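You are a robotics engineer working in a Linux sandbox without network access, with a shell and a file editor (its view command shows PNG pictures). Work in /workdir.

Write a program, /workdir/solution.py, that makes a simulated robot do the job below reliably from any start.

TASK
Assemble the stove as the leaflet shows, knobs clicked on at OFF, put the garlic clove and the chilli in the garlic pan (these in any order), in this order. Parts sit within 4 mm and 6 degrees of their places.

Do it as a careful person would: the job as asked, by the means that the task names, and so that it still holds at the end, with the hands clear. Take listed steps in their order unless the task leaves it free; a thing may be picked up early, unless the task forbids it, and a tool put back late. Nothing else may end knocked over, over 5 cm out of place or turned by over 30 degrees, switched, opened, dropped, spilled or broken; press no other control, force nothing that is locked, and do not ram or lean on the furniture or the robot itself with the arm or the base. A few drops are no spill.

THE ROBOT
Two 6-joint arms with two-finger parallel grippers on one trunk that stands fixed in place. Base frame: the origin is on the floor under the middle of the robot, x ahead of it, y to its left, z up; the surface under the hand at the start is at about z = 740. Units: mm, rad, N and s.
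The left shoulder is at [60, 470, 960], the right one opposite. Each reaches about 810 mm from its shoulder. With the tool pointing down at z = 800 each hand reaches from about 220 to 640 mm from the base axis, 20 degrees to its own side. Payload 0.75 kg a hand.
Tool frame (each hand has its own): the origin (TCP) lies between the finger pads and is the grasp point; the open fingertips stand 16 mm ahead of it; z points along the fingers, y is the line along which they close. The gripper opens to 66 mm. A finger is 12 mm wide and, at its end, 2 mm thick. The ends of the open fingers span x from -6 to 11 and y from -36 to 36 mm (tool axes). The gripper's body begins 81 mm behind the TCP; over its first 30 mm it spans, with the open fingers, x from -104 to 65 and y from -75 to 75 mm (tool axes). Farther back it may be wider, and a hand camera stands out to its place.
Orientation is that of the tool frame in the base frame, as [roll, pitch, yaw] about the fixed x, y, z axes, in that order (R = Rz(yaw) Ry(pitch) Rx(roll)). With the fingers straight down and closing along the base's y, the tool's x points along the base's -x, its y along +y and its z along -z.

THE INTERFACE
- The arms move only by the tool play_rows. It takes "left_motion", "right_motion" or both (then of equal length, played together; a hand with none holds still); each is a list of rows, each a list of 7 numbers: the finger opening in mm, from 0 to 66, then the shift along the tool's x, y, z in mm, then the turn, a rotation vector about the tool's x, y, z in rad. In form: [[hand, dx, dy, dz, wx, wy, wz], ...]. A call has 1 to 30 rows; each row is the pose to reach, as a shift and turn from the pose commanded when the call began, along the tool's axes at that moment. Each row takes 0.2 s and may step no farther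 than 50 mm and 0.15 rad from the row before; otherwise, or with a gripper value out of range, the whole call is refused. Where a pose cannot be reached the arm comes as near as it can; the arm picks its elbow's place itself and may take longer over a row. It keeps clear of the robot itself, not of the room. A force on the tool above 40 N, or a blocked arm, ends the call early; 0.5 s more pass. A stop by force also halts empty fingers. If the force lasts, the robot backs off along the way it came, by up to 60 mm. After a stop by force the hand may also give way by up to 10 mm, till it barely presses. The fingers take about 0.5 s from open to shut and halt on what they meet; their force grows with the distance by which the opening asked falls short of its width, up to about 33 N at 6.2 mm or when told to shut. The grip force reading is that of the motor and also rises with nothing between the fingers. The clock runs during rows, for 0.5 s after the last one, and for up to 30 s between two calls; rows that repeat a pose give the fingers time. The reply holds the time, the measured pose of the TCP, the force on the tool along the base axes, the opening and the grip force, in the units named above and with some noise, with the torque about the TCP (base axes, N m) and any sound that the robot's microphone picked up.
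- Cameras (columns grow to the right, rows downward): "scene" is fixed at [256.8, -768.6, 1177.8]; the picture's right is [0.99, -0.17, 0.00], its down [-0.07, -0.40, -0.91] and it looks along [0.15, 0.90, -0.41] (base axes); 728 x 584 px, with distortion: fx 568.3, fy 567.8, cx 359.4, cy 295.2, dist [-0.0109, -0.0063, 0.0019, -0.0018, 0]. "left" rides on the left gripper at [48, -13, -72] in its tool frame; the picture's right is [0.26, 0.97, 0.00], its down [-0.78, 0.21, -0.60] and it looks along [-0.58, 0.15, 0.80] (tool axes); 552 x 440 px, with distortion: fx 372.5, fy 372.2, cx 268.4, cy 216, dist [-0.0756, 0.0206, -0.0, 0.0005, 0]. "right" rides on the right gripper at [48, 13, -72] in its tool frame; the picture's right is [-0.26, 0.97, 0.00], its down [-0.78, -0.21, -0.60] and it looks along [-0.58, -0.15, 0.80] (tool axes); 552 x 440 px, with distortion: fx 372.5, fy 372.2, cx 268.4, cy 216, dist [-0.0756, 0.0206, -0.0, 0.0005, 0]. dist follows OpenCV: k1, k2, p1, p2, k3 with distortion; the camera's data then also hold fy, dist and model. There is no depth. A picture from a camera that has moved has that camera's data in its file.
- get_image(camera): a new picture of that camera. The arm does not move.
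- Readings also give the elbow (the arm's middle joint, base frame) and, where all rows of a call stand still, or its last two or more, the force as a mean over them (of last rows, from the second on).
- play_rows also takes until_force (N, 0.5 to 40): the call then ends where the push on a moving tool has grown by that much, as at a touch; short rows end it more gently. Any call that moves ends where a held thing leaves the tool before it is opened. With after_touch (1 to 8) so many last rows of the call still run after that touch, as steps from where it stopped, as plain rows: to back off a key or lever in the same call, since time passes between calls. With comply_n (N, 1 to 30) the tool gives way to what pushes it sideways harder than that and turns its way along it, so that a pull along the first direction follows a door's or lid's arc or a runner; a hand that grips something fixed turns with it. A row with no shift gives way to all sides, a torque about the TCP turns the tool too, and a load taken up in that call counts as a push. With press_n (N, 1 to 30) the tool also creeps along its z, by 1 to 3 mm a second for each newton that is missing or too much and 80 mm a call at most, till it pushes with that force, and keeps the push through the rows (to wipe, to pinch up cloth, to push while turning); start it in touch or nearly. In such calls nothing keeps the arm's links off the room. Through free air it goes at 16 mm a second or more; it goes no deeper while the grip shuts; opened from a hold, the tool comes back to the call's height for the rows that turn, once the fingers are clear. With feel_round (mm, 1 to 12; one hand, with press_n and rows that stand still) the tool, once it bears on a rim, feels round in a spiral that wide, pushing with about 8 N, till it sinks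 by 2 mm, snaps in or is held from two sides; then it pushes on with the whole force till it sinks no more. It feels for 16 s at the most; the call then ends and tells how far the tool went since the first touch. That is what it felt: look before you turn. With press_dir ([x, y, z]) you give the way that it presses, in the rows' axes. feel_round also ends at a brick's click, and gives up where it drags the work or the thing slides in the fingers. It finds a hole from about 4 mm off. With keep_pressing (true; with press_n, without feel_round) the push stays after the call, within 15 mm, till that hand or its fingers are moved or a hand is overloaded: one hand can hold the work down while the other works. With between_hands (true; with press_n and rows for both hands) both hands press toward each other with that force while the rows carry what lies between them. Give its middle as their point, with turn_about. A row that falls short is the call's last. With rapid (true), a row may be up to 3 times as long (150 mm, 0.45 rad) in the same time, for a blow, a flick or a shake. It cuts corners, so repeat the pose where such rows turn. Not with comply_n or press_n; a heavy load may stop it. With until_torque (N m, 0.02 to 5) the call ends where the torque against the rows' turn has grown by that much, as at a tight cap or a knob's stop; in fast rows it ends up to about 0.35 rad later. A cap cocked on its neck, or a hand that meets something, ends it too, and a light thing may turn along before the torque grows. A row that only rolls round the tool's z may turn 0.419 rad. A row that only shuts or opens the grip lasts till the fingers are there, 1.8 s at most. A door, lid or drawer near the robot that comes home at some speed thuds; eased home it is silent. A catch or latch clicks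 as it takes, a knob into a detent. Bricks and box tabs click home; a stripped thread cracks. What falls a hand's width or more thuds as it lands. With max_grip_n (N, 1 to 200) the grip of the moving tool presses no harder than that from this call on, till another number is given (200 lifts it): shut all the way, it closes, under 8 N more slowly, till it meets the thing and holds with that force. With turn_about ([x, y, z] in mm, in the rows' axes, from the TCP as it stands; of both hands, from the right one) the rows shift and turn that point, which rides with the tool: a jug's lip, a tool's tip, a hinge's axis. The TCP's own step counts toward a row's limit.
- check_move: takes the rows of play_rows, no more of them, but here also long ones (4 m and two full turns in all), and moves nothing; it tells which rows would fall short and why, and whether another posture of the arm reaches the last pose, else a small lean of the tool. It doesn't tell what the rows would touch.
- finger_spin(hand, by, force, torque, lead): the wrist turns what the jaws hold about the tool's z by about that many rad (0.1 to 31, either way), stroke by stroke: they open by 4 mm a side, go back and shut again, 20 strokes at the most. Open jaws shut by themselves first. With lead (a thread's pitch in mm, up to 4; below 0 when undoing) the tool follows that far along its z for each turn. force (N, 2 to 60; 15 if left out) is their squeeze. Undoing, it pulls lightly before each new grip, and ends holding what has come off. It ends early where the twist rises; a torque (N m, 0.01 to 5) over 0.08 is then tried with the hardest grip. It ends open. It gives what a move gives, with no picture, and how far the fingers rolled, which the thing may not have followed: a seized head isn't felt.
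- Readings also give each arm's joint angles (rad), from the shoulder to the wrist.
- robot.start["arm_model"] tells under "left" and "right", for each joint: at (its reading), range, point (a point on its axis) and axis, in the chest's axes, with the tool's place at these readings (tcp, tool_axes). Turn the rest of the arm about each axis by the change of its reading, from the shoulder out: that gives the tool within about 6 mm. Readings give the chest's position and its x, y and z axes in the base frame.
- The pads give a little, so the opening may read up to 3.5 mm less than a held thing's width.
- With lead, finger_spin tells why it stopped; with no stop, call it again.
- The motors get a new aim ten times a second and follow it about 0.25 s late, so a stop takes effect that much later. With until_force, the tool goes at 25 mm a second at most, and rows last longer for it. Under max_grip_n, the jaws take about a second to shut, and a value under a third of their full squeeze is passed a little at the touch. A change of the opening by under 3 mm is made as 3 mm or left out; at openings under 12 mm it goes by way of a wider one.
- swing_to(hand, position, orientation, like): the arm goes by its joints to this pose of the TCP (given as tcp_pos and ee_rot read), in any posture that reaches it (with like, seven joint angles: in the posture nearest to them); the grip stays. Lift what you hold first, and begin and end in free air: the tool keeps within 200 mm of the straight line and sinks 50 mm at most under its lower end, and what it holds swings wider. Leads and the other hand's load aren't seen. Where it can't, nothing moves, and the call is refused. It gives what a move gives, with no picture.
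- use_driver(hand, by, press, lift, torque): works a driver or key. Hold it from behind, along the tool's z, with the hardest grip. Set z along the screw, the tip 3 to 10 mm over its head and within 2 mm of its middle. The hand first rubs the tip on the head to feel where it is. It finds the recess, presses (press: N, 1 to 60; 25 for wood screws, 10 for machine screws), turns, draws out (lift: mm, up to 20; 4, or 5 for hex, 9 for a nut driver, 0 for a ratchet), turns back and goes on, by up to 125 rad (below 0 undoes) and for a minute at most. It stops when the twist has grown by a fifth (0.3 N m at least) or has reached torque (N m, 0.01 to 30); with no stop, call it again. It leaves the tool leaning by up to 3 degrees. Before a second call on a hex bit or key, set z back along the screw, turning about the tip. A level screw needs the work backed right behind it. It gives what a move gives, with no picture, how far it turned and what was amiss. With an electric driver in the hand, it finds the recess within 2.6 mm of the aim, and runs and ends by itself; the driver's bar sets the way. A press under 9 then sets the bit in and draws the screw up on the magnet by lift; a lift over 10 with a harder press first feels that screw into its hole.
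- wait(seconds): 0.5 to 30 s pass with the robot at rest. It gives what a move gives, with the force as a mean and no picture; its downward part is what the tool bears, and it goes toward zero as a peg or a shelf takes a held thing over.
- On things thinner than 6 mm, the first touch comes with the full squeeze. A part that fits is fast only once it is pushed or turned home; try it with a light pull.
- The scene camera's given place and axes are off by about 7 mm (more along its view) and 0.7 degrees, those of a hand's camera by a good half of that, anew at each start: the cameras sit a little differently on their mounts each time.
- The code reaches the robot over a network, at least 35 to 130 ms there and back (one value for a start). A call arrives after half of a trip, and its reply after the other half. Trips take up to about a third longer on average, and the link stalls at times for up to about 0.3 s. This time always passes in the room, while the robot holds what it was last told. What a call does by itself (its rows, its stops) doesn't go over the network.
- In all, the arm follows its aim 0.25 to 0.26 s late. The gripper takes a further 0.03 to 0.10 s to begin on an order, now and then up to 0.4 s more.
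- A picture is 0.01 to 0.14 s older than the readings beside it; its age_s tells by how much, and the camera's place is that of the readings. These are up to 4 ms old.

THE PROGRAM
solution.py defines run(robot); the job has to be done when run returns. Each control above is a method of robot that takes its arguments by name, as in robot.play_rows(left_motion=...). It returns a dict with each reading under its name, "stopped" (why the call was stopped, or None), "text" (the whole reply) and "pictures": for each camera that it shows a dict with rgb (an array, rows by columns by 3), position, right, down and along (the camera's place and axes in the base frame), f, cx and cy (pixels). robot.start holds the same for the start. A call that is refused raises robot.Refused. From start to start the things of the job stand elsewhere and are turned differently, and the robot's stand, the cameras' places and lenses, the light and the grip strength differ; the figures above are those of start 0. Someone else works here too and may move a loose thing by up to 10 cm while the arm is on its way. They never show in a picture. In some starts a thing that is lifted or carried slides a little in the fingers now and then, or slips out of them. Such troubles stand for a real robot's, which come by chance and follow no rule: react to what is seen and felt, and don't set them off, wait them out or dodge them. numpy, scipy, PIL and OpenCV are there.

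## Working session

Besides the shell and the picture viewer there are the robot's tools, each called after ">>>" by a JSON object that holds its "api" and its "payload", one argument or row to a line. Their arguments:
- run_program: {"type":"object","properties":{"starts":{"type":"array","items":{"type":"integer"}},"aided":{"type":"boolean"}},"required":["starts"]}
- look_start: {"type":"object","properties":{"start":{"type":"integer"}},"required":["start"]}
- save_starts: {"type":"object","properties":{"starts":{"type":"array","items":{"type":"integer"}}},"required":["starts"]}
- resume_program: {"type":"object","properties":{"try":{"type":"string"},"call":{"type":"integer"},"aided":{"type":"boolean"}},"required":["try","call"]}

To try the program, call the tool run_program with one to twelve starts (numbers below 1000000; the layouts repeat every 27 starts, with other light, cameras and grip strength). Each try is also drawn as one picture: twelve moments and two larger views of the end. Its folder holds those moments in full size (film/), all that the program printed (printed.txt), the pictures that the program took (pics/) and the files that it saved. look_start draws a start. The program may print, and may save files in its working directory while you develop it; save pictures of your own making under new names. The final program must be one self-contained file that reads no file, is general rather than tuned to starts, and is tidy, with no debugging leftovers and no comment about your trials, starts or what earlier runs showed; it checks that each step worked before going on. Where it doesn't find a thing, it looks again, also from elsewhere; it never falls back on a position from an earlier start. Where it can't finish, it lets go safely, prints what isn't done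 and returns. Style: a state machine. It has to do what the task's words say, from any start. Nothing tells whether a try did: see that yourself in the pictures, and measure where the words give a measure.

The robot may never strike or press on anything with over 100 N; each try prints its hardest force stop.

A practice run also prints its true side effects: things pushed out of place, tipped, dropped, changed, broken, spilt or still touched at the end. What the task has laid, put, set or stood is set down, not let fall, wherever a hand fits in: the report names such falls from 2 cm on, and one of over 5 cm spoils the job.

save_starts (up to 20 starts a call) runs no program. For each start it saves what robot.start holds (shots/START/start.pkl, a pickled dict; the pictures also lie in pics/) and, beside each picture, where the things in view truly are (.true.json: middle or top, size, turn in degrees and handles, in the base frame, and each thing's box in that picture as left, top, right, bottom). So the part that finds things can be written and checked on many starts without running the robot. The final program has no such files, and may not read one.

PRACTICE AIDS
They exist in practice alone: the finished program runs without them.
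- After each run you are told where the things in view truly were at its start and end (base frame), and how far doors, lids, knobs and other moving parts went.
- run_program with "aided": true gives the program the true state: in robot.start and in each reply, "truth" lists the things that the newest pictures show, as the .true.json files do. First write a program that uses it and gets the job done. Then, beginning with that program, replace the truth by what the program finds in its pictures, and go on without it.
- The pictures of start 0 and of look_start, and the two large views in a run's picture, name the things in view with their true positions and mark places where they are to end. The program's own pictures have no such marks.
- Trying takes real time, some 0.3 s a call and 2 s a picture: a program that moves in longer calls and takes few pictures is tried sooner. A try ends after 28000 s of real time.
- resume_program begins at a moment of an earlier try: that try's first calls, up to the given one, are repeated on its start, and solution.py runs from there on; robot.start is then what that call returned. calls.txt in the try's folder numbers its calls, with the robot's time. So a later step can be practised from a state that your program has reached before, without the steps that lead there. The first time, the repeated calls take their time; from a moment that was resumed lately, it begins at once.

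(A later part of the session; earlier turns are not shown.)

```bash
cd /workdir && cat src/e_parts.py
```

```text
# ---------------------------------------------------------------- the kinds of parts

class Solid:
    """An upright block with rounded corners, or a ring if it is hollow, in its owner's frame."""

    def __init__(self, top, radius=0.0, half=(0, 0), at=(0, 0), hollow=-np.inf):
        self.top, self.radius, self.half, self.at, self.hollow = top, radius, np.array(half), np.array(at), hollow

    def distance(self, points):
        plan = points[:, :2] - self.at
        beyond = np.abs(plan) - self.half
        aside = np.linalg.norm(np.maximum(beyond, 0), axis=1) + np.minimum(beyond.max(1), 0) - self.radius
        return np.max([aside, self.hollow - np.linalg.norm(plan, axis=1), points[:, 2] - self.top, -points[:, 2]], 0)

    def corners(self):
        ways = apply(turn(z=np.pi / 16), circle(1, 0))
        plan = ways * self.radius + np.sign(ways) * np.r_[self.half, 0] + np.r_[self.at, 0]
        if self.half.any():
            plan = path(plan, step=25, closed=True).points
        return np.r_[plan, plan + [0, 0, self.top]]


def pinch(point, past, tilt=0.0, slope=0.0):
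    """Tool pose that pinches across y at a point, with the fingertips that far past it.

    The fingers lean by tilt about the line of closing, and that line rises toward -y by slope.
    """
    return shift(*point) @ turn(x=-slope) @ turn(y=tilt) @ DOWN @ shift(-PADS_X, 0, past - TIPS_Z)


def pinches(point, lowest, ways, tilts):
    """Level pinches round a point whose fingertips reach down to the height lowest."""
    return [upright(*point, way) @ pinch((0, 0, 0), (point[2] - lowest - 5 * abs(np.sin(tilt))) / np.cos(tilt), tilt)
            for way in ways for tilt in tilts]


def rim_pinches(radius, height, past, slope, bearings, tilts):
    """Pinches on a sloping wall, with the hand either way round."""
    return [turn(z=bearing - np.pi / 2) @ pinch((0, radius, height), past, tilt, slope)
            @ shift(PADS_X) @ turn(z=flip) @ shift(-PADS_X)
            for bearing in bearings for tilt in tilts for flip in (0, np.pi)]


def slope_of(grasp):
    return np.arcsin(abs(grasp[2, 1]))


ROUND = np.arange(24) * np.pi / 12
BOTH_WAYS = (0, np.pi)
TILTS = (0, -0.15, 0.15, -0.3, 0.3, -0.45, -0.58, -0.7, -0.82)


class Kind:
    """What a sort of part looks like, the room that it takes and how it is held.

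    A mark is the part of its edges that tells the heading of an otherwise round thing; slack is by how many
    mm its outline may differ from the model, and hue bounds the ratios of red to green and to blue on it.
    A thing that is held by its rim droops till the rim has about the slope hang, and lands on its far edge
    first, whose radius and height are its heel.
    """

    def __init__(self, name, edges, solids, grasps, width, gape, period=0.0, mark=None, slack=0.4, hue=None,
                 contrast=0.03, force=200.0, levels=(TRAY_Z, TOP_Z), hang=None, heel=None):
        self.name, self.body, self.mark, self.solids, self.grasps = name, edges, mark, solids, grasps
        self.width, self.gape, self.period, self.slack, self.hue, self.force = width, gape, period, slack, hue, force
        self.contrast, self.levels, self.hang, self.edges = contrast, levels, hang, edges + mark if mark else edges
        self.heel = heel
        self.corners = np.concatenate([solid.corners() for solid in solids])
        self.radius = np.linalg.norm(self.corners[:, :2], axis=1).max()
        self.height = self.corners[:, 2].max()
        self.cell = float(np.clip(np.linalg.norm(edges.points[:, :2], axis=1).max() / 18, 1.3, 3.0))
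        self.pattern = self.edges[::max(1, len(self.edges.points) // 90) | 1]
        self.stances = headings(np.arange(0, period, min(0.2, 2.2 * self.cell / self.radius)) if period else [0.0])
        self.guises, self.guesses, self.sway, self.odds, self.waist = [self], 4, 0.01, 0.0, None

    def may_lie(self, tilts, spins=(0.0,), **changes):
        """Adds the guise of such a thing after a fall, leaning by one of the tilts after a spin about its own axis.

        A guise with a waist has to be stood up again: it is pinched at that height, and falls onto its foot
        when it is let go leaning by less than its tipping.
        """
        guise = copy.copy(self)
        guise.stances, guise.guesses, guise.sway, guise.odds = [], 12, 0.12, -0.08
        vars(guise).update(changes)
        for tilt, spin in itertools.product(tilts, spins):
            pose = turn(x=tilt) @ turn(z=spin) @ shift(z=-self.height / 2)
            pose[2, 3] -= apply(pose, guise.corners)[:, 2].min()
            count = max(21, 2.2 * self.radius / self.cell) if self.period else 1 + 21 * np.sin(tilt)
            guise.stances += [yaw @ pose for yaw in headings(np.linspace(0, 2 * np.pi, round(count), endpoint=False))]
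        self.guises.append(guise)

    def may_topple(self, figure, tilts, spins=(0.0,), **changes):
        self.may_lie(tilts, spins, **dict(
            dict(edges=figure, pattern=figure, body=figure, mark=None, corners=np.concatenate(figure.pieces),
                 cell=1.6, guesses=80, slack=0.7, force=15.0), **changes))

    def reaches(self, view, pose, miss):
        """How many pixels to seek for the edges, round by round, if the pose may be that many mm off."""
        scale = view.lens[0, 0] / np.linalg.norm(view.pose[:3, 3] - pose[:3, 3])
        last = max(2.0, self.slack * scale / 0.6)
        return np.geomspace(max(miss * scale, 2 * last), last, 4)

    def refine(self, views, pose, spread):
        spread = np.array(spread) * [1, 1, 1, 1, 1, 1 if self.period else 1e-3]
        return fit(views, self.edges, pose, spread, self.reaches(views[0], pose, 1.5 * spread[0]))

    def merit(self, view, match, share=0.77):
        """From 0 to 1: how sure it is that the match shows such a thing, of which that share should be in view."""
        seen, found = match.shares(slice(len(self.body.points)), self.contrast)
        if self.hue and seen > 0:
            red, green, blue = view.colours(apply(match.pose, self.body.points)).T + 8
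            ratios = np.median([red / green, red / blue], axis=1) if len(red) else np.zeros(2)
            if np.any(ratios < self.hue[0]) or np.any(ratios > self.hue[1]):
                return 0.0
        return found * min(1.0, 0.5 + 0.5 * seen / share) * (seen > 0.3 * share)

    def marked(self, match):
        """From 0 to 1: how sure the heading of the match is."""
        seen, found = match.shares(slice(len(self.body.points), None), 0.08)
        return found * min(1.0, 2 * seen) if self.mark else 1.0

    def candidates(self, view, centre, radius):
        """Things of this kind that seem to stand about centre, the best first."""
        things, spread = [], (3 if self.waist else 4,) * 2 + (1.3 + 20 * self.sway, self.sway, self.sway, 0.15)
        for pose in view.search(self.pattern, centre, radius, self.stances, self.cell, self.guesses, 0.5):
            match = self.refine([view], pose, spread)
            if self.mark and self.period and self.merit(view, match) > 0.4:
                foot = match.pose[:3, 3]
                turned = [self.refine([view], upright(*foot, heading(guess)), (2, 2, 1, self.sway, self.sway, 0.15))
                          for guess in view.search(self.mark, foot, self.cell, self.stances, self.cell, 3, 0.4)]
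                match = max(turned + [match], key=lambda each: self.marked(each) + self.merit(view, each))
            things.append(Thing(self, match.pose, self.merit(view, match), self.marked(match) > 0.55))
        return sorted(things, key=Thing.rank, reverse=True)

    def confirm(self, pose, view, views):
        """The thing that one of the views shows at this pose, as all of them place it."""
        ray, spread = unit(pose[:3, 3] - view.pose[:3, 3]), (2, 2, 2, self.sway, self.sway, 0.1)
        pose = max((self.refine(views, moved(pose, depth * ray), spread) for depth in np.arange(-24, 25, 8)),
                   key=lambda match: match.found).pose
        matches = [self.refine([each], pose, (1, 1, 1, 0.02, 0.02, 0.02)) for each in views]
        merits = sorted(self.merit(each, match) for each, match in zip(views, matches))
        return Thing(self, pose, np.mean(merits[1:] + merits), np.median(list(map(self.marked, matches))) > 0.55)

    def near(self, view, frame, pose, spread, tries=120):
        """The thing that the view shows about this pose, which may be off by the spread along the frame's axes."""
        edges = self.edges.seen_from(apply(inverse(pose), view.pose[:3, 3])).at(inverse(frame) @ pose)
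        reaches = self.reaches(view, pose, 3.5)
        starts = np.random.default_rng(0).normal(size=(tries, 6)) * np.linspace(0, 3, tries)[:, None] ** 0.5
        expected = fit([view], self.edges, pose, [1e-3] * 6, reaches[-1:])
        share = np.clip(0.8 * expected.shares(slice(len(self.body.points)), FAINT)[0], 0.1, 0.4)
        unmarked = expected.shares(slice(len(self.body.points), None), FAINT)[0] < 0.3
        best, most = None, -np.inf
        for count, start in enumerate(starts):
            match = fit([view], edges, frame, spread, reaches, start * spread)
            strain = np.linalg.norm(to_vector(inverse(frame) @ match.pose) / spread)
            match.pose = match.pose @ inverse(frame) @ pose
            thing = Thing(self, match.pose, self.merit(view, match, share), unmarked or self.marked(match) > 0.5)
            if thing.rank() - 0.02 * strain > most:
                best, most = thing, thing.rank() - 0.02 * strain
            if best.headed and best.merit > 0.92 - 0.002 * count:
                break
        return best


class Thing:
    """A part that has been seen: how sure that is, whether its heading is known and which step it serves."""

    def __init__(self, kind, pose, merit=1.0, headed=True):
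        self.kind, self.pose, self.merit, self.headed = kind, pose, merit, headed
        self.step = None

    def rank(self):
        return self.merit + 0.2 * self.headed + self.kind.odds

    def middle(self):
        return apply(self.pose, (0, 0, self.kind.height / 2))

    def bottom(self):
        return apply(self.pose, self.kind.corners)[:, 2].min()

    def distance(self, points):
        local = apply(inverse(self.pose), points)
        return np.min([solid.distance(local) for solid in self.kind.solids], axis=0)

    def hulls(self):
        return [apply(self.pose, solid.corners()) for solid in self.kind.solids]

    def clashes(self, other):
        """Whether the two claim the same place."""
        here, there = self.pose[:3, 3], other.pose[:3, 3]
        middles = np.array([here + [0, 0, 9], there + [0, 0, 9]])
        return abs(here[2] - there[2]) < 10 and min(np.linalg.norm(here - there) - 18, other.distance(middles)[0],
                                                    self.distance(middles)[1]) < 0


def lathed(*profile):
    """Corners of a round body with these (radius, height) pairs."""
    return np.concatenate([circle(radius, z, 28) for radius, z in profile])


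def head(name, crown, spigot, bore):
    edges = (ring(bore, 43.5, DARK, count=20) + ring(spigot - 1.4, 43.5, count=36) + ring(crown, 36.6)
             + ring(spigot, 37, outward=1, up=0, count=36) + ring(crown, 25.5, outward=1, up=-0.2))
    kind = Kind(name, edges, [Solid(43.5, crown)], pinches((0, 0, 31), 23, ROUND, TILTS), 2 * crown,
                min(OPEN, 2 * crown + 14), force=8.0)
    figure = Figure([lathed((17, 0), (17, 17.5)), lathed((17, 17.5), (crown, 26.2), (crown, 36.8)),
                     lathed((spigot, 36.8), (spigot, 42), (spigot - 1.4, 43.5))], ANY,
                    ring(bore + 0.5, 43.5, count=16), ring(spigot - 1.4, 43.5, count=20),
                    ring(17, 0, up=-1, count=20), ring(bore + 1.9, 0, up=-1, count=16))
    kind.may_topple(figure, np.linspace(0.3, np.pi, 11), waist=31, tipping=0.3)
    return kind


def cap(name, radius, shoulder_z, foot_z, *top):
    edges = joined([ring(radius, shoulder_z, WARM, -1, 0.35, 60), ring(radius - 0.1, foot_z, WARM, 1, -0.05, 60), *top])
    kind = Kind(name, edges, [Solid(11, radius)], pinches((0, 0, 4), 1, ROUND, TILTS), 2 * radius,
                min(OPEN, 2 * radius + 14), slack=0.6, hue=((1.0, 1.4), (2.0, 30)), contrast=0.08, force=6.0)
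    disc, recess = [lathed((radius, 0), (radius, 8), (radius - 3, 10.5))], ring(radius - 6, 0, up=-1, count=36)
    figure = Figure(disc, WARM)
    kind.may_topple(figure, (0.4, 0.7, 1.0, 1.3), waist=4.5, tipping=1.15, guesses=20)
    kind.may_topple(Figure(disc, WARM, recess), (1.9, 2.2, 2.5, 2.8, np.pi), waist=4.5, tipping=1.15, guesses=20,
                    body=figure, mark=recess, odds=0.12)
    return kind


def food(name, outline, half_length, hue, contrast):
    kind = Kind(name, rounded(outline, 9, WARM), [Solid(18, 10, (half_length - 10, 0))],
                pinches((-4, 0, 9), 2.5, BOTH_WAYS, TILTS), 19, 36, 2 * np.pi, slack=2.0, hue=hue, contrast=contrast,
                force=5.0, levels=(TRAY_Z, TOP_Z, GRATE_Z + 3))
    mirrored = rounded(np.array(outline)[::-1] * [1, -1, 1], 9, WARM)
    kind.may_lie([0.0], edges=mirrored, pattern=mirrored, body=mirrored, guesses=4, sway=0.01, odds=0.0)
    return kind


def support_edges():
    arms = []
    for k in range(8):
        inner, outer = (51, 126) if k % 2 else (34.4, 90)
        lines = [path([(inner, 1.8), (inner, -1.8)], 33.6, DARK, face=(1, 0, 0.3))]
        for side in (1, -1):
            lines += [path([(inner + 1, 1.8 * side), (outer - 8, 1.8 * side)], 33.6, side, 5.5, (0, -side, 0.3)),
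                      path([(inner + 1, 1.8 * side), (outer - 14, 1.8 * side)], 24.1, side, 5.5, (0, side, 0))]
            if k % 2 == 0:
                lines.append(rod((88.3, 8 * side, 3), (88.3, 80 * side, 3), 2.7, DARK, 8))
        arms.append(joined(lines).at(turn(z=k * np.pi / 4)))
    return joined(arms)


def handle_edges():
    core = np.array([(97, 4.1, 41), (125, 5.3, 47.2), (160, 6.5, 53), (205, 5.8, 60)])
    sides = path(core[::-1], step=6) + path(core * [1, -1, 1], step=6)
    return Edges(sides.points, sides.directions, COLD, girths=-3.1)


SPOON_SIDE = np.array([(-109.6, 2.5, 3), (-105.2, 6.6, 4), (20, 6.7, 4), (31.5, 7.7, 4), (41.3, 11.9, 3),
                       (53.7, 17.2, 3), (68, 20.9, 3), (82.4, 21.7, 3), (95, 19.4, 3), (105.1, 12.3, 3),
                       (110.3, 4, 3)])

RIM_RADIUS, RIM_HEIGHT, PAN_FLOOR = 73.0, 25.5, 4.0
BOWL = Kind("drip bowl", ring(75.8, 25.5, count=72) + ring(32.7, 2.5, count=48)
            + ring(50.7, 2.5, outward=-0.7, up=0.7, count=48) + ring(76, 17.5, outward=1, up=-0.1, count=48),
            [Solid(27, 76, hollow=55)], rim_pinches(71.8, 21.0, 10, 0.77, ROUND, (0, -0.3, 0.3)), 8, 18,
            hang=1.17, heel=(76, 17.5))
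LARGE_HEAD, SMALL_HEAD = head("large burner head", 28, 21.3, 8.1), head("small burner head", 22, 15.5, 6.6)
LARGE_CAP = cap("large burner cap", 28.6, 9.4, 0)
SMALL_CAP = cap("small burner cap", 22.8, 7.6, -1.2, ring(13, 9.7, count=20))
SUPPORT = Kind("pan support", support_edges(), [Solid(34, half=(91, 91))],
               [turn(z=way) @ grasp for way in ROUND[::6] for grasp in pinches((43, 0, 29), 20, BOTH_WAYS, TILTS)],
               4, 28, np.pi / 2)
KNOB = Kind("stove knob", rounded_ring(19.2, 2.3, 4.7, DARK, 60)[np.abs(circle(1, 0, 60)[:, 1]) > 0.4],
            [Solid(8, 19), Solid(25, 2, (15, 4))], pinches((0, 0, 17), 9, BOTH_WAYS, TILTS), 11, 30, 2 * np.pi,
            path(rectangle(7, 1.55), 25, LIGHT, 2.0, closed=True).at(shift(9)), slack=0.7, contrast=0.06,
            force=10.0)
SPOON = Kind("stirring spoon", rounded(np.r_[SPOON_SIDE * [1, -1, 1], SPOON_SIDE[::-1]], 6, WARM, 5),
             [Solid(11, 7.5, (102, 0)), Solid(11, 22, (8, 0), (80, 0))],
             [grasp for x in (8, -25, -55, -80) for grasp in pinches((x, 0, 5), 1, BOTH_WAYS, TILTS)], 14, 28, 2 * np.pi,
             slack=0.9, hue=((1.1, 1.5), (2.2, 8)), contrast=0.1, force=18.0, levels=(TRAY_Z + 8, GRATE_Z))
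PAN = Kind("garlic pan", ring(85.9, 35.3, count=72) + ring(80.8, 35, count=60),
           [Solid(38, 87, hollow=66), Solid(61, 10, (62, 0), (145, 0))],
           [grasp for slope in (0.5, 0.35) for grasp in rim_pinches(
               78.5, 25, 12, slope, np.radians(np.arange(20, 341, 8)), np.linspace(-0.625, 0.625, 11))], 5, 26, 2 * np.pi,
           handle_edges(), slack=0.8, levels=(TABLE_Z, GRATE_Z), hang=0.6, heel=(65, 0))
GARLIC = food("garlic clove", [(-18, 4, 3), (-14.4, -4.3, 5), (-8.2, -8.9, 8), (-1, -10.5, 8), (7.2, -7.4, 6), (13.3, -1.2, 3),
                               (17.8, 6.3, 1), (8.1, 7.8, 4), (-2, 9.4, 7), (-12, 10, 6)], 18, ((0.9, 1.0), (1.45, 2.6)), 0.04)
CHILLI = food("chilli", [(-28.1, 2.8, 5), (-25.1, -3.1, 7), (-19.1, -7.2, 8), (-7.9, -9, 8), (3.9, -8, 7), (17.1, -3.7, 4),
                         (29.7, 4.6, 1), (15, 5.6, 3.5), (-2, 6.6, 7), (-21.2, 9.7, 8), (-26, 8, 6)], 30, ((2.0, 2.0), (30, 30)), 0.25)

BOWL.may_lie((0.15, 0.35, 0.55), guesses=25)
SUPPORT.may_lie((0.2, 0.4), (0, np.pi / 4))
SPOON.may_lie([0.25], (-np.pi / 2, np.pi / 2))
PAN.may_lie([0.0])
KNOB.may_topple(Figure([lathed((19.5, 0), (17.7, 8)), box_points((-17.3, 17.3), (-5.5, 5.5), (8, 25))], DARK),
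                (0.5, 1.0, 1.5, 1.85, 2.25, 2.7, np.pi), (0, np.pi / 2), waist=5, tipping=0.8, width=38, gape=54)
```

```bash
cd /workdir && cat src/f_scene.py src/g_setup.py src/h_plan.py
```

```text
# ---------------------------------------------------------------- what stands where, and ways round it

HAND_BODY = np.r_[box_points((-30, 0, 33), np.linspace(-78, 78, 9), (-76, -105)),
                  box_points((47, 68), (-28, 0, 28), (-70, -97)),
                  box_points((-112, -85, -55), (-30, 0, 30), (-95, -140)),
                  box_points((-35, 35), (-35, 35), (-140, -180, -220))]
FINGER_BODY = np.array([(-2, 1, 14), (8, 1, 14), (3, 3, 14), (-8, 2, 0), (12, 2, 0), (3, 10, 0), (-15, 3, -20),
                        (16, 3, -20), (3, 19, -20), (-24, 4, -42), (28, 4, -42), (-20, 27, -42), (26, 27, -42)], float)


class Scene:
    """The things seen so far, in the stove's frame."""

    BODY = Solid(TOP_Z - 2, half=(HALF_DEPTH, HALF_WIDTH))
    SPINDLE = Solid(TOP_Z + 11, 3, at=(SPINDLE_X, SIDE_Y))
    PEDESTAL = Solid(868, half=(185, 900))
    LEAFLET_X, LEAFLET_LEAN = 400.0, 0.25

    def __init__(self):
        self.things, self.vacated = [], []
        self.to_base = np.eye(4)

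    def add(self, new):
        """Takes a thing in unless a surer one holds its place."""
        rivals = [thing for thing in self.things if thing.clashes(new)]
        if all(thing.step is None and thing.rank() < new.rank() for thing in rivals):
            self.things = [thing for thing in self.things if thing not in rivals] + [new]

    def admits(self, new):
        """Whether the thing could be resting there, and isn't a known one of about its size."""
        alike = (thing for thing in self.things if 0.6 < thing.kind.radius / new.kind.radius < 1.7)
        return (TABLE_Z - 8 < new.bottom() < self.floor(new.middle()) + 35
                and all(np.linalg.norm(thing.middle() - new.middle()) > 17 for thing in alike))

    def clearings(self, thing):
        """Level spots with room for the thing: the nearest that parts were taken from, and the stove's panel."""
        def clear(spots):
            return [spot for spot in spots if self.distance(circle(thing.kind.radius, 14) + spot, thing).min() > 8]

        return clear(sorted(self.vacated, key=lambda spot: np.linalg.norm(spot - thing.middle())))[:3] + clear([PANEL])

    def floor(self, point):
        """The height of the table, the stove or the parts on it at this spot."""
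        fitted = copy.copy(self)
        fitted.things = [thing for thing in self.things if thing.step and thing.step.done]
        column = np.array([(point[0], point[1], z) for z in np.arange(TABLE_Z, TABLE_Z + 160, 2.0)])
        return column[fitted.distance(column) <= 0, 2].max()

    def distance(self, points, but=None):
        """How far each point is from the table, the stove and all known things but one."""
        folded = np.c_[points[:, 0], np.abs(points[:, 1]), points[:, 2]]
        in_well = np.linalg.norm(folded[:, :2] - [BURNER_X, SIDE_Y], axis=1) < 55
        distances = [points[:, 2] - TABLE_Z - 1, self.BODY.distance(points) + 24 * in_well,
                     self.SPINDLE.distance(folded), self.PEDESTAL.distance(apply(self.to_base, points)),
                     self.LEAFLET_X + self.LEAFLET_LEAN * (points[:, 2] - TABLE_Z) - points[:, 0]]
        low, high = points.min(0) - 40, points.max(0) + 40
        for thing in self.things:
            middle, size = thing.pose[:3, 3], thing.kind.radius + thing.kind.height
            if thing is not but and np.all(middle + size > low) and np.all(middle - size < high):
                distances.append(thing.distance(points))
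        return np.min(distances, axis=0)

    def room(self, tools, points, but=None):
        """The least room round these points of the tool frame at any of these poses."""
        return self.distance(np.concatenate([apply(tool, points) for tool in tools]), but).min()


def fingers(opening):
    return np.concatenate(finger_pair(FINGER_BODY, opening))


def hand(opening):
    return np.r_[HAND_BODY, fingers(opening)]


def aimed(arm, target, distance, swing, pitch, row=-0.2):
    """Tool pose that shows the target from that far off, at that height in the picture."""
    toward = np.asarray(target) - arm.shoulder
    tool = turn(z=np.arctan2(toward[1], toward[0]) + swing) @ turn(y=-pitch) @ DOWN
    return moved(tool, target - apply(tool @ arm.calibration.mount, distance * unit(np.array([0, row, 1]))))


def viewpoint(arm, scene, target, distance, swing=0.0, pitch=-0.35):
    """The free and reachable pose for a look at the target that comes nearest to this swing and pitch."""
    choices = itertools.product((0, -0.4, 0.4, -0.8, 0.8), np.arange(-0.6, 0.95, 0.1), (1, 1.2, 1.45, 1.75, 0.85))
    for more, tilt, scale in sorted(choices, key=lambda c: abs(c[0]) + 1.5 * abs(c[1] - pitch) + 2 * abs(c[2] - 1)):
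        pose = aimed(arm, target, distance * scale, swing + more, tilt)
        if arm.reaches(pose) and pose[2, 3] > TABLE_Z + 85 and scene.room([pose], hand(OPEN)) > 30:
            return pose
    return None


def route(arm, scene, goal, load, clearance):
    """Poses that lead to the goal: up as far as need be, across, with a load straight if that can be, and down."""
    start, points, pace = arm.pose, hand(max(arm.width, arm.opening)), 0.6 if load else 1.0
    if load:
        points = np.r_[points, apply(inverse(start) @ load.pose, load.kind.corners)]
    best, most = None, -np.inf
    for height in min(start[2, 3], goal[2, 3]) + np.arange(0, 260, 12):
        ends = [moved(pose, (0, 0, max(0.0, height - pose[2, 3]))) for pose in (start, goal)]
        first, last = arm.joints_near(ends[0], arm.joints), arm.joints_near(ends[1], arm.joints_for(goal))
        count = int(np.max(np.abs(last - first) / [0.07, 0.08, 0.1, 0.12, 0.12, 0.13]) / pace) + 2
        across = [arm.drift @ arm.calibration.tool(joints) for joints in np.linspace(first, last, count)]
        if load:
            line = np.linspace(across[0][:3, 3], across[-1][:3, 3], count)
            straight = [moved(pose, point - pose[:3, 3]) for pose, point in zip(across, line)]
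            across = straight if all(map(arm.reaches, straight)) else across
        room = scene.room(across, points, load)
        if room > most:
            best, most = across, room
        if room >= clearance:
            break
    return arm.line(start, best[0], 22 * pace)[:-1] + best + arm.line(best[-1], goal, 20 * pace)


# ---------------------------------------------------------------- finding the stove and calibrating the arms on it

def match_fingers(pictures, side):
    """The camera's pose in the tool frame, from the outline of the open fingers in several pictures."""
    brightest = dict(pictures[0], rgb=np.max([picture["rgb"] for picture in pictures], axis=0))
    return View(brightest, MOUNTS[side]).locate(finger_edges(OPEN), (3.5, 2.5, 4, 0.004, 0.004, 0.004), (35, 25, 16, 8, 4, 2))


def locate_roughly(view, stove):
    """Locates the camera in the stove's frame, given a rough pose of the stove."""
    view = copy.copy(view)
    view.pose = inverse(stove) @ view.pose
    return view.locate(STOVE, (20, 20, 15, 0.08, 0.08, 0.08), (30, 20, 12, 6, 3, 2))


def evidence(match):
    return match.seen * (match.found - 0.5)


def find_stove(views):
    """The stove's pose that the views agree on best, or None."""
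    best, least = None, 0.2
    for view in views:
        eye, along = view.pose[:3, 3], view.pose[:3, 2]
        middle = eye + along * (TOP_Z - eye[2]) / along[2]
        for stove in view.search(STOVE[::2], (middle[0], middle[1], 0), 330, headings(np.arange(-4, 5) / 10), 7, 6, 0.15):
            total = sum(max(0, evidence(locate_roughly(other, stove))) for other in views)
            if total > least:
                best, least = stove, total
    return best


def sight_stove(view, trusted):
    """Locates the camera by the bare stove, or gives None; unless its pose is trusted, the stove is sought."""
    if trusted:
        match = view.locate(STOVE, (5, 5, 5, 0.02, 0.02, 0.02), (12, 6, 3, 2))
    else:
        stoves = [np.eye(4)] + view.search(STOVE[::2], (0, 0, 0), 70, headings((-0.08, 0, 0.08)), 6, 3, 0.1)
        match = max((locate_roughly(view, stove) for stove in stoves), key=evidence)
    return match if match.seen > 0.1 and match.found > 0.7 else None


def calibrate(arm, shots):
    """Fits the arm's calibration to (picture, joints) pairs; tells how many of them show the stove."""
    arm.calibration.finger_match = match_fingers([picture for picture, _ in shots], arm.side)
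    for trusted in (False, True):
        matches = [(joints, sight_stove(arm.view(picture, joints), trusted)) for picture, joints in shots]
        sightings = [(joints, match) for joints, match in matches if match]
        arm.calibration.solve(sightings)
    return len(sightings)


CALIBRATION_VIEWS = {
    "left": [((35, -130), 260, 0.7, -0.2), ((-60, -130), 230, -0.5, -0.5), ((20, -130), 230, 0.0, 0.35),
             ((0, 0), 300, -1.2, -0.1), ((35, 130), 250, 1.2, -0.3), ((35, 130), 250, -0.3, 0.4),
             ((-40, 130), 280, 0.0, -0.6), ((0, 100), 280, 2.0, -0.2), ((0, -100), 280, 2.6, 0.2),
             ((0, -100), 280, -2.6, -0.1)],
    "right": [((-40, -170), 330, 0.0, 0.1), ((-100, -190), 230, 0.5, 0.3), ((20, -170), 300, -0.6, 0.4),
              ((-90, -200), 220, -0.3, 0.6), ((0, -160), 350, 0.9, 0.2), ((-120, -220), 260, 0.0, -0.2),
              ((35, -150), 300, 0.2, 0.75), ((-50, -160), 280, 2.6, 0.2), ((-50, -160), 280, 2.0, -0.2),
              ((-50, -160), 280, -2.6, -0.1)]}


# ---------------------------------------------------------------- the leaflet's steps, and who carries what

class Place:
    """Where a part is set down. It engages from the height entry on; it is let go at the height gap, or in touch.

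    The overlap is how far a finger then lies under it.
    """

    def __init__(self, pose, entry=0.0, gap=None, overlap=0.0, clicks=False, tolerance=2.8, angle=0.075):
        self.pose, self.entry, self.gap, self.overlap, self.clicks = pose, entry, gap, overlap, clicks
        self.tolerance, self.angle, self.exact = tolerance, angle, tolerance < 5

    def equals(self, kind):
        """All poses of such a part that count as this one."""
        period = kind.period or ROUND[1]
        return [self.pose @ turn(z=yaw) for yaw in np.arange(0, 2 * np.pi - 0.01, period)]

    def misfit(self, thing):
        """How far the thing is off, as a share of what is allowed."""
        twist = wrap(heading(thing.pose) - heading(self.pose), thing.kind.period) if thing.kind.period else 0.0
        offset = thing.pose[:3, 3] - self.pose[:3, 3]
        return max(np.hypot(*offset[:2]) / self.tolerance, abs(offset[2]) / (3.2 if self.exact else self.tolerance),
                   np.hypot(twist, lean(thing.pose)) / self.angle)


class Step:
    """One part to be brought to one of its places, if need be by way of a depot that both arms reach."""

    def __init__(self, name, kind, places, depots=()):
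        self.name, self.kind, self.places, self.depots = name, kind, places, depots
        self.thing, self.tries, self.nudges, self.picks = None, 0, 0, []
        self.done = self.confirmed = self.clicked = self.reviewed = False

    def covers(self, other):
        here, there = self.places[0].pose[:3, 3], other.places[0].pose[:3, 3]
        return np.hypot(*(here - there)[:2]) < 5 and self.kind.radius > other.kind.radius

    def misfit(self, thing):
        return min(place.misfit(thing) for place in self.places)


def loose(x, y, z, yaws=(0.0,), gap=None):
    return [Place(upright(x, y, z, yaw), gap=gap, tolerance=14.0, angle=np.inf) for yaw in yaws]


def leaflet():
    """The steps in their order."""
    def burner(side, z, yaw=0.0):
        return upright(BURNER_X, side * SIDE_Y, z, yaw)

    sides = {LARGE: "large", SMALL: "small"}
    panel = loose(*PANEL)
    steps = [Step(f"drip bowl in the {name} well", BOWL, [Place(burner(side, BOWL_Z), 26, 13.5, 12, tolerance=3.3)],
                  loose(-122, -203, TOP_Z)) for side, name in sides.items()]
    steps += [Step(f"{kind.name} on its jet", kind, [Place(burner(side, HEAD_Z), TOP_Z - HEAD_Z)], panel)
              for side, kind in ((LARGE, LARGE_HEAD), (SMALL, SMALL_HEAD))]
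    steps += [Step(f"{kind.name} on its head", kind, [Place(burner(side, CAP_Z), 7)], panel)
              for side, kind in ((LARGE, LARGE_CAP), (SMALL, SMALL_CAP))]
    steps += [Step(f"pan support over the {name} burner", SUPPORT, [Place(burner(side, TOP_Z), 6, tolerance=3.3)])
              for side, name in sides.items()]
    steps += [Step(f"knob on the {name} burner's spindle", KNOB,
                   [Place(upright(SPINDLE_X, side * SIDE_Y, TOP_Z + 1), 10, clicks=True, tolerance=4.0)],
                   loose(-102, -200, TOP_Z, ROUND)) for side, name in sides.items()]
    steps.append(Step("spoon in its rest", SPOON, [Place(upright(0, 0, TOP_Z + 1), 7)],
                      loose(-30, -178, GRATE_Z, [1.3])))
    steps.append(Step("pan on the small burner", PAN, [Place(burner(SMALL, GRATE_Z, np.radians(-125)), 30, 0.5)],
                      loose(BURNER_X, -SIDE_Y, GRATE_Z, ROUND)))
    steps += [Step(f"{kind.name} in the pan", kind,
                   [Place(burner(SMALL, GRATE_Z + 3, yaw) @ shift(0, aside), gap=1.0, tolerance=30.0, angle=np.inf)
                    for yaw in ROUND for aside in (-22, 22)], loose(-120, -185, TOP_Z, ROUND, gap=1.0))
              for kind in (GARLIC, CHILLI)]
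    return steps


BACK = 45.0
AWKWARD = 2.2


class Move:
    """An arm, its grasp in the thing's frame, and the place and pose that it brings the thing to."""

    def __init__(self, cost, arm, grasp, place, goal):
        self.cost, self.arm, self.grasp, self.place, self.goal = cost, arm, grasp, place, goal
        self.pivot = apply(grasp, (0, 0, 5))
        self.across = unit(self.pivot * [-1, -1, 0])

    def droop(self, held):
        """By how much a thing that is held so has sunk on the side away from the pinch."""
        return np.arcsin((self.grasp @ held)[:3, 2] @ self.across)

    def drooping(self, held, droop):
        """The held pose after the thing has rocked on the pads to this droop."""
        return held @ rocked(self.pivot, self.across, droop - self.droop(held))


def effort(arm, scene, thing, pose, tool):
    """How awkward this tool pose is, with the thing at that pose; infinite if the arm can't take it."""
    tools = [tool, tool @ shift(z=-BACK / 2), tool @ shift(z=-BACK)]
    postures = np.array([arm.joints_for(each) for each in (tool, tools[-1], moved(tool, (0, 0, 60)))])
    if not all(within_limits(joints) for joints in postures) or np.ptp(postures[:, 5]) > 2:
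        return np.inf
    there = Thing(thing.kind, pose)
    body = min(scene.room(tools, HAND_BODY, thing), there.distance(apply(tool, HAND_BODY)).min())
    tips = scene.room(tools, fingers(thing.kind.gape), thing)
    if body < 7 or tips < 0:
        return np.inf
    margin = np.minimum(postures - JOINT_LOW, JOINT_HIGH - postures).min()
    return lean(tool @ DOWN) + 0.06 / (margin + 0.06) + 0.08 * np.abs(postures[0, [3, 5]]).sum() + 8 / body


def drawback(arm, kind, grasp):
    """What speaks against a grasp wherever it is used: a long lever, much droop or a poor view of the thing."""
    if kind.hang:
        return 3 * max(0, 0.5 - slope_of(grasp)) + 0.04 * max(0, 84 - (grasp @ arm.calibration.mount)[2, 3])
    return 0.01 * np.linalg.norm(grasp[:2, 3]) * (kind is SPOON)


def repetition(arm, tool, tried):
    """What speaks against a tool pose that is like those (arm, pose) pairs that have been tried before."""
    return 0.4 * sum(other is arm and np.abs(tool - pose)[:3, :3].max() < 0.25 for other, pose in tried)


def best_move(arm, scene, thing, start, places, tried=()):
    """The least awkward way for this arm to bring the thing from start to one of the places, or None."""
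    picks = sorted((effort(arm, scene, thing, start, start @ grasp) + drawback(arm, thing.kind, grasp)
                    + repetition(arm, start @ grasp, tried), k) for k, grasp in enumerate(thing.kind.grasps))
    goals = [(place, goal) for place in places for goal in place.equals(thing.kind)
             if scene.room([goal], thing.kind.corners + [0, 0, 4], thing) > 0 or len(places) == 1]
    best = None
    for rank, (cost, k) in enumerate(picks):
        if cost == np.inf or best and (cost > best.cost - 0.2 or rank * len(goals) > 250):
            break
        grasp = thing.kind.grasps[k]
        posture, slant = arm.joints_for(start @ grasp), max(0, lean(grasp @ DOWN) - 0.2) * (not thing.kind.hang)
        for place, goal in goals:
            last = moved(goal, (0, 0, place.gap or 0))
            total = (cost + effort(arm, scene, thing, last, last @ grasp)
                     + 0.12 * np.abs(arm.joints_for(goal @ grasp) - posture)[3:].sum() + 3 * slant * place.exact)
            if total < (best.cost if best else np.inf):
                best = Move(total, arm, grasp, place, goal)
    return best


def righting(arm, scene, thing, spots, tried):
    """The move by which this arm best turns a toppled thing toward upright and sets it on a spot, or None."""
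    kind, waist = thing.kind, apply(thing.pose, (0, 0, thing.kind.waist))
    ways = np.arctan2(*thing.pose[1::-1, 2]) + (ROUND if abs(thing.pose[2, 2]) > 0.98 else np.array(BOTH_WAYS))
    options, best = [], None
    for tilt in np.arange(-0.9, 0.95, 0.1):
        tools = pinches(waist, max(waist[2] - 8, thing.bottom() + 1), ways, [tilt])
        cost, k = min((effort(arm, scene, thing, thing.pose, tool) + repetition(arm, tool, tried), k)
                      for k, tool in enumerate(tools))
        grasp = inverse(thing.pose) @ tools[k]
        for slant in np.arange(-1.4, 1.45, 0.1):
            pose = turn(y=slant) @ DOWN @ inverse(grasp)
            pose[:3, 3] -= np.r_[apply(pose, (0, 0, kind.waist))[:2], apply(pose, kind.corners)[:, 2].min()]
            options.append((cost + 2.5 * lean(pose) + 3 * (lean(pose) > kind.tipping), abs(slant), grasp, pose))
    for cost, slant, grasp, pose in sorted(options, key=lambda option: option[0] + option[1]):
        if cost + slant + 0.3 >= (best.cost if best else np.inf):
            break
        for spot, yaw in itertools.product(spots, ROUND[::2]):
            goal = upright(*spot, yaw) @ pose
            may_roll_off = spot[2] == TOP_Z and lean(pose) > kind.tipping
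            total = cost + effort(arm, scene, thing, goal, goal @ grasp) + may_roll_off
            if total < (best.cost if best else np.inf):
                best = Move(total, arm, grasp, Place(goal, tolerance=np.inf), goal)
    return best


def plan(arms, scene, step, thing):
    """The next move for the step: straight to its place, or to a depot from which the left arm goes on."""
    if thing.kind.waist:
        spots = scene.clearings(thing)
        moves = [righting(arm, scene, thing, spots, step.picks) for arm in arms]
        return min(filter(None, moves), key=lambda move: move.cost, default=None)
    moves = [best_move(arm, scene, thing, thing.pose, step.places, step.picks) for arm in arms]
    if not any(move and move.cost < AWKWARD for move in moves):
        for depot in (depot for depot in step.depots if depot.misfit(thing) > 1 or not any(moves)):
            onward = best_move(arms[0], scene, thing, depot.pose, step.places)
            for arm in arms if onward else ():
                move = best_move(arm, scene, thing, thing.pose, [depot], step.picks)
                if move:
                    move.cost = max(move.cost, onward.cost) + 0.8
                    moves.append(move)
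    return min(filter(None, moves), key=lambda move: move.cost, default=None)
```

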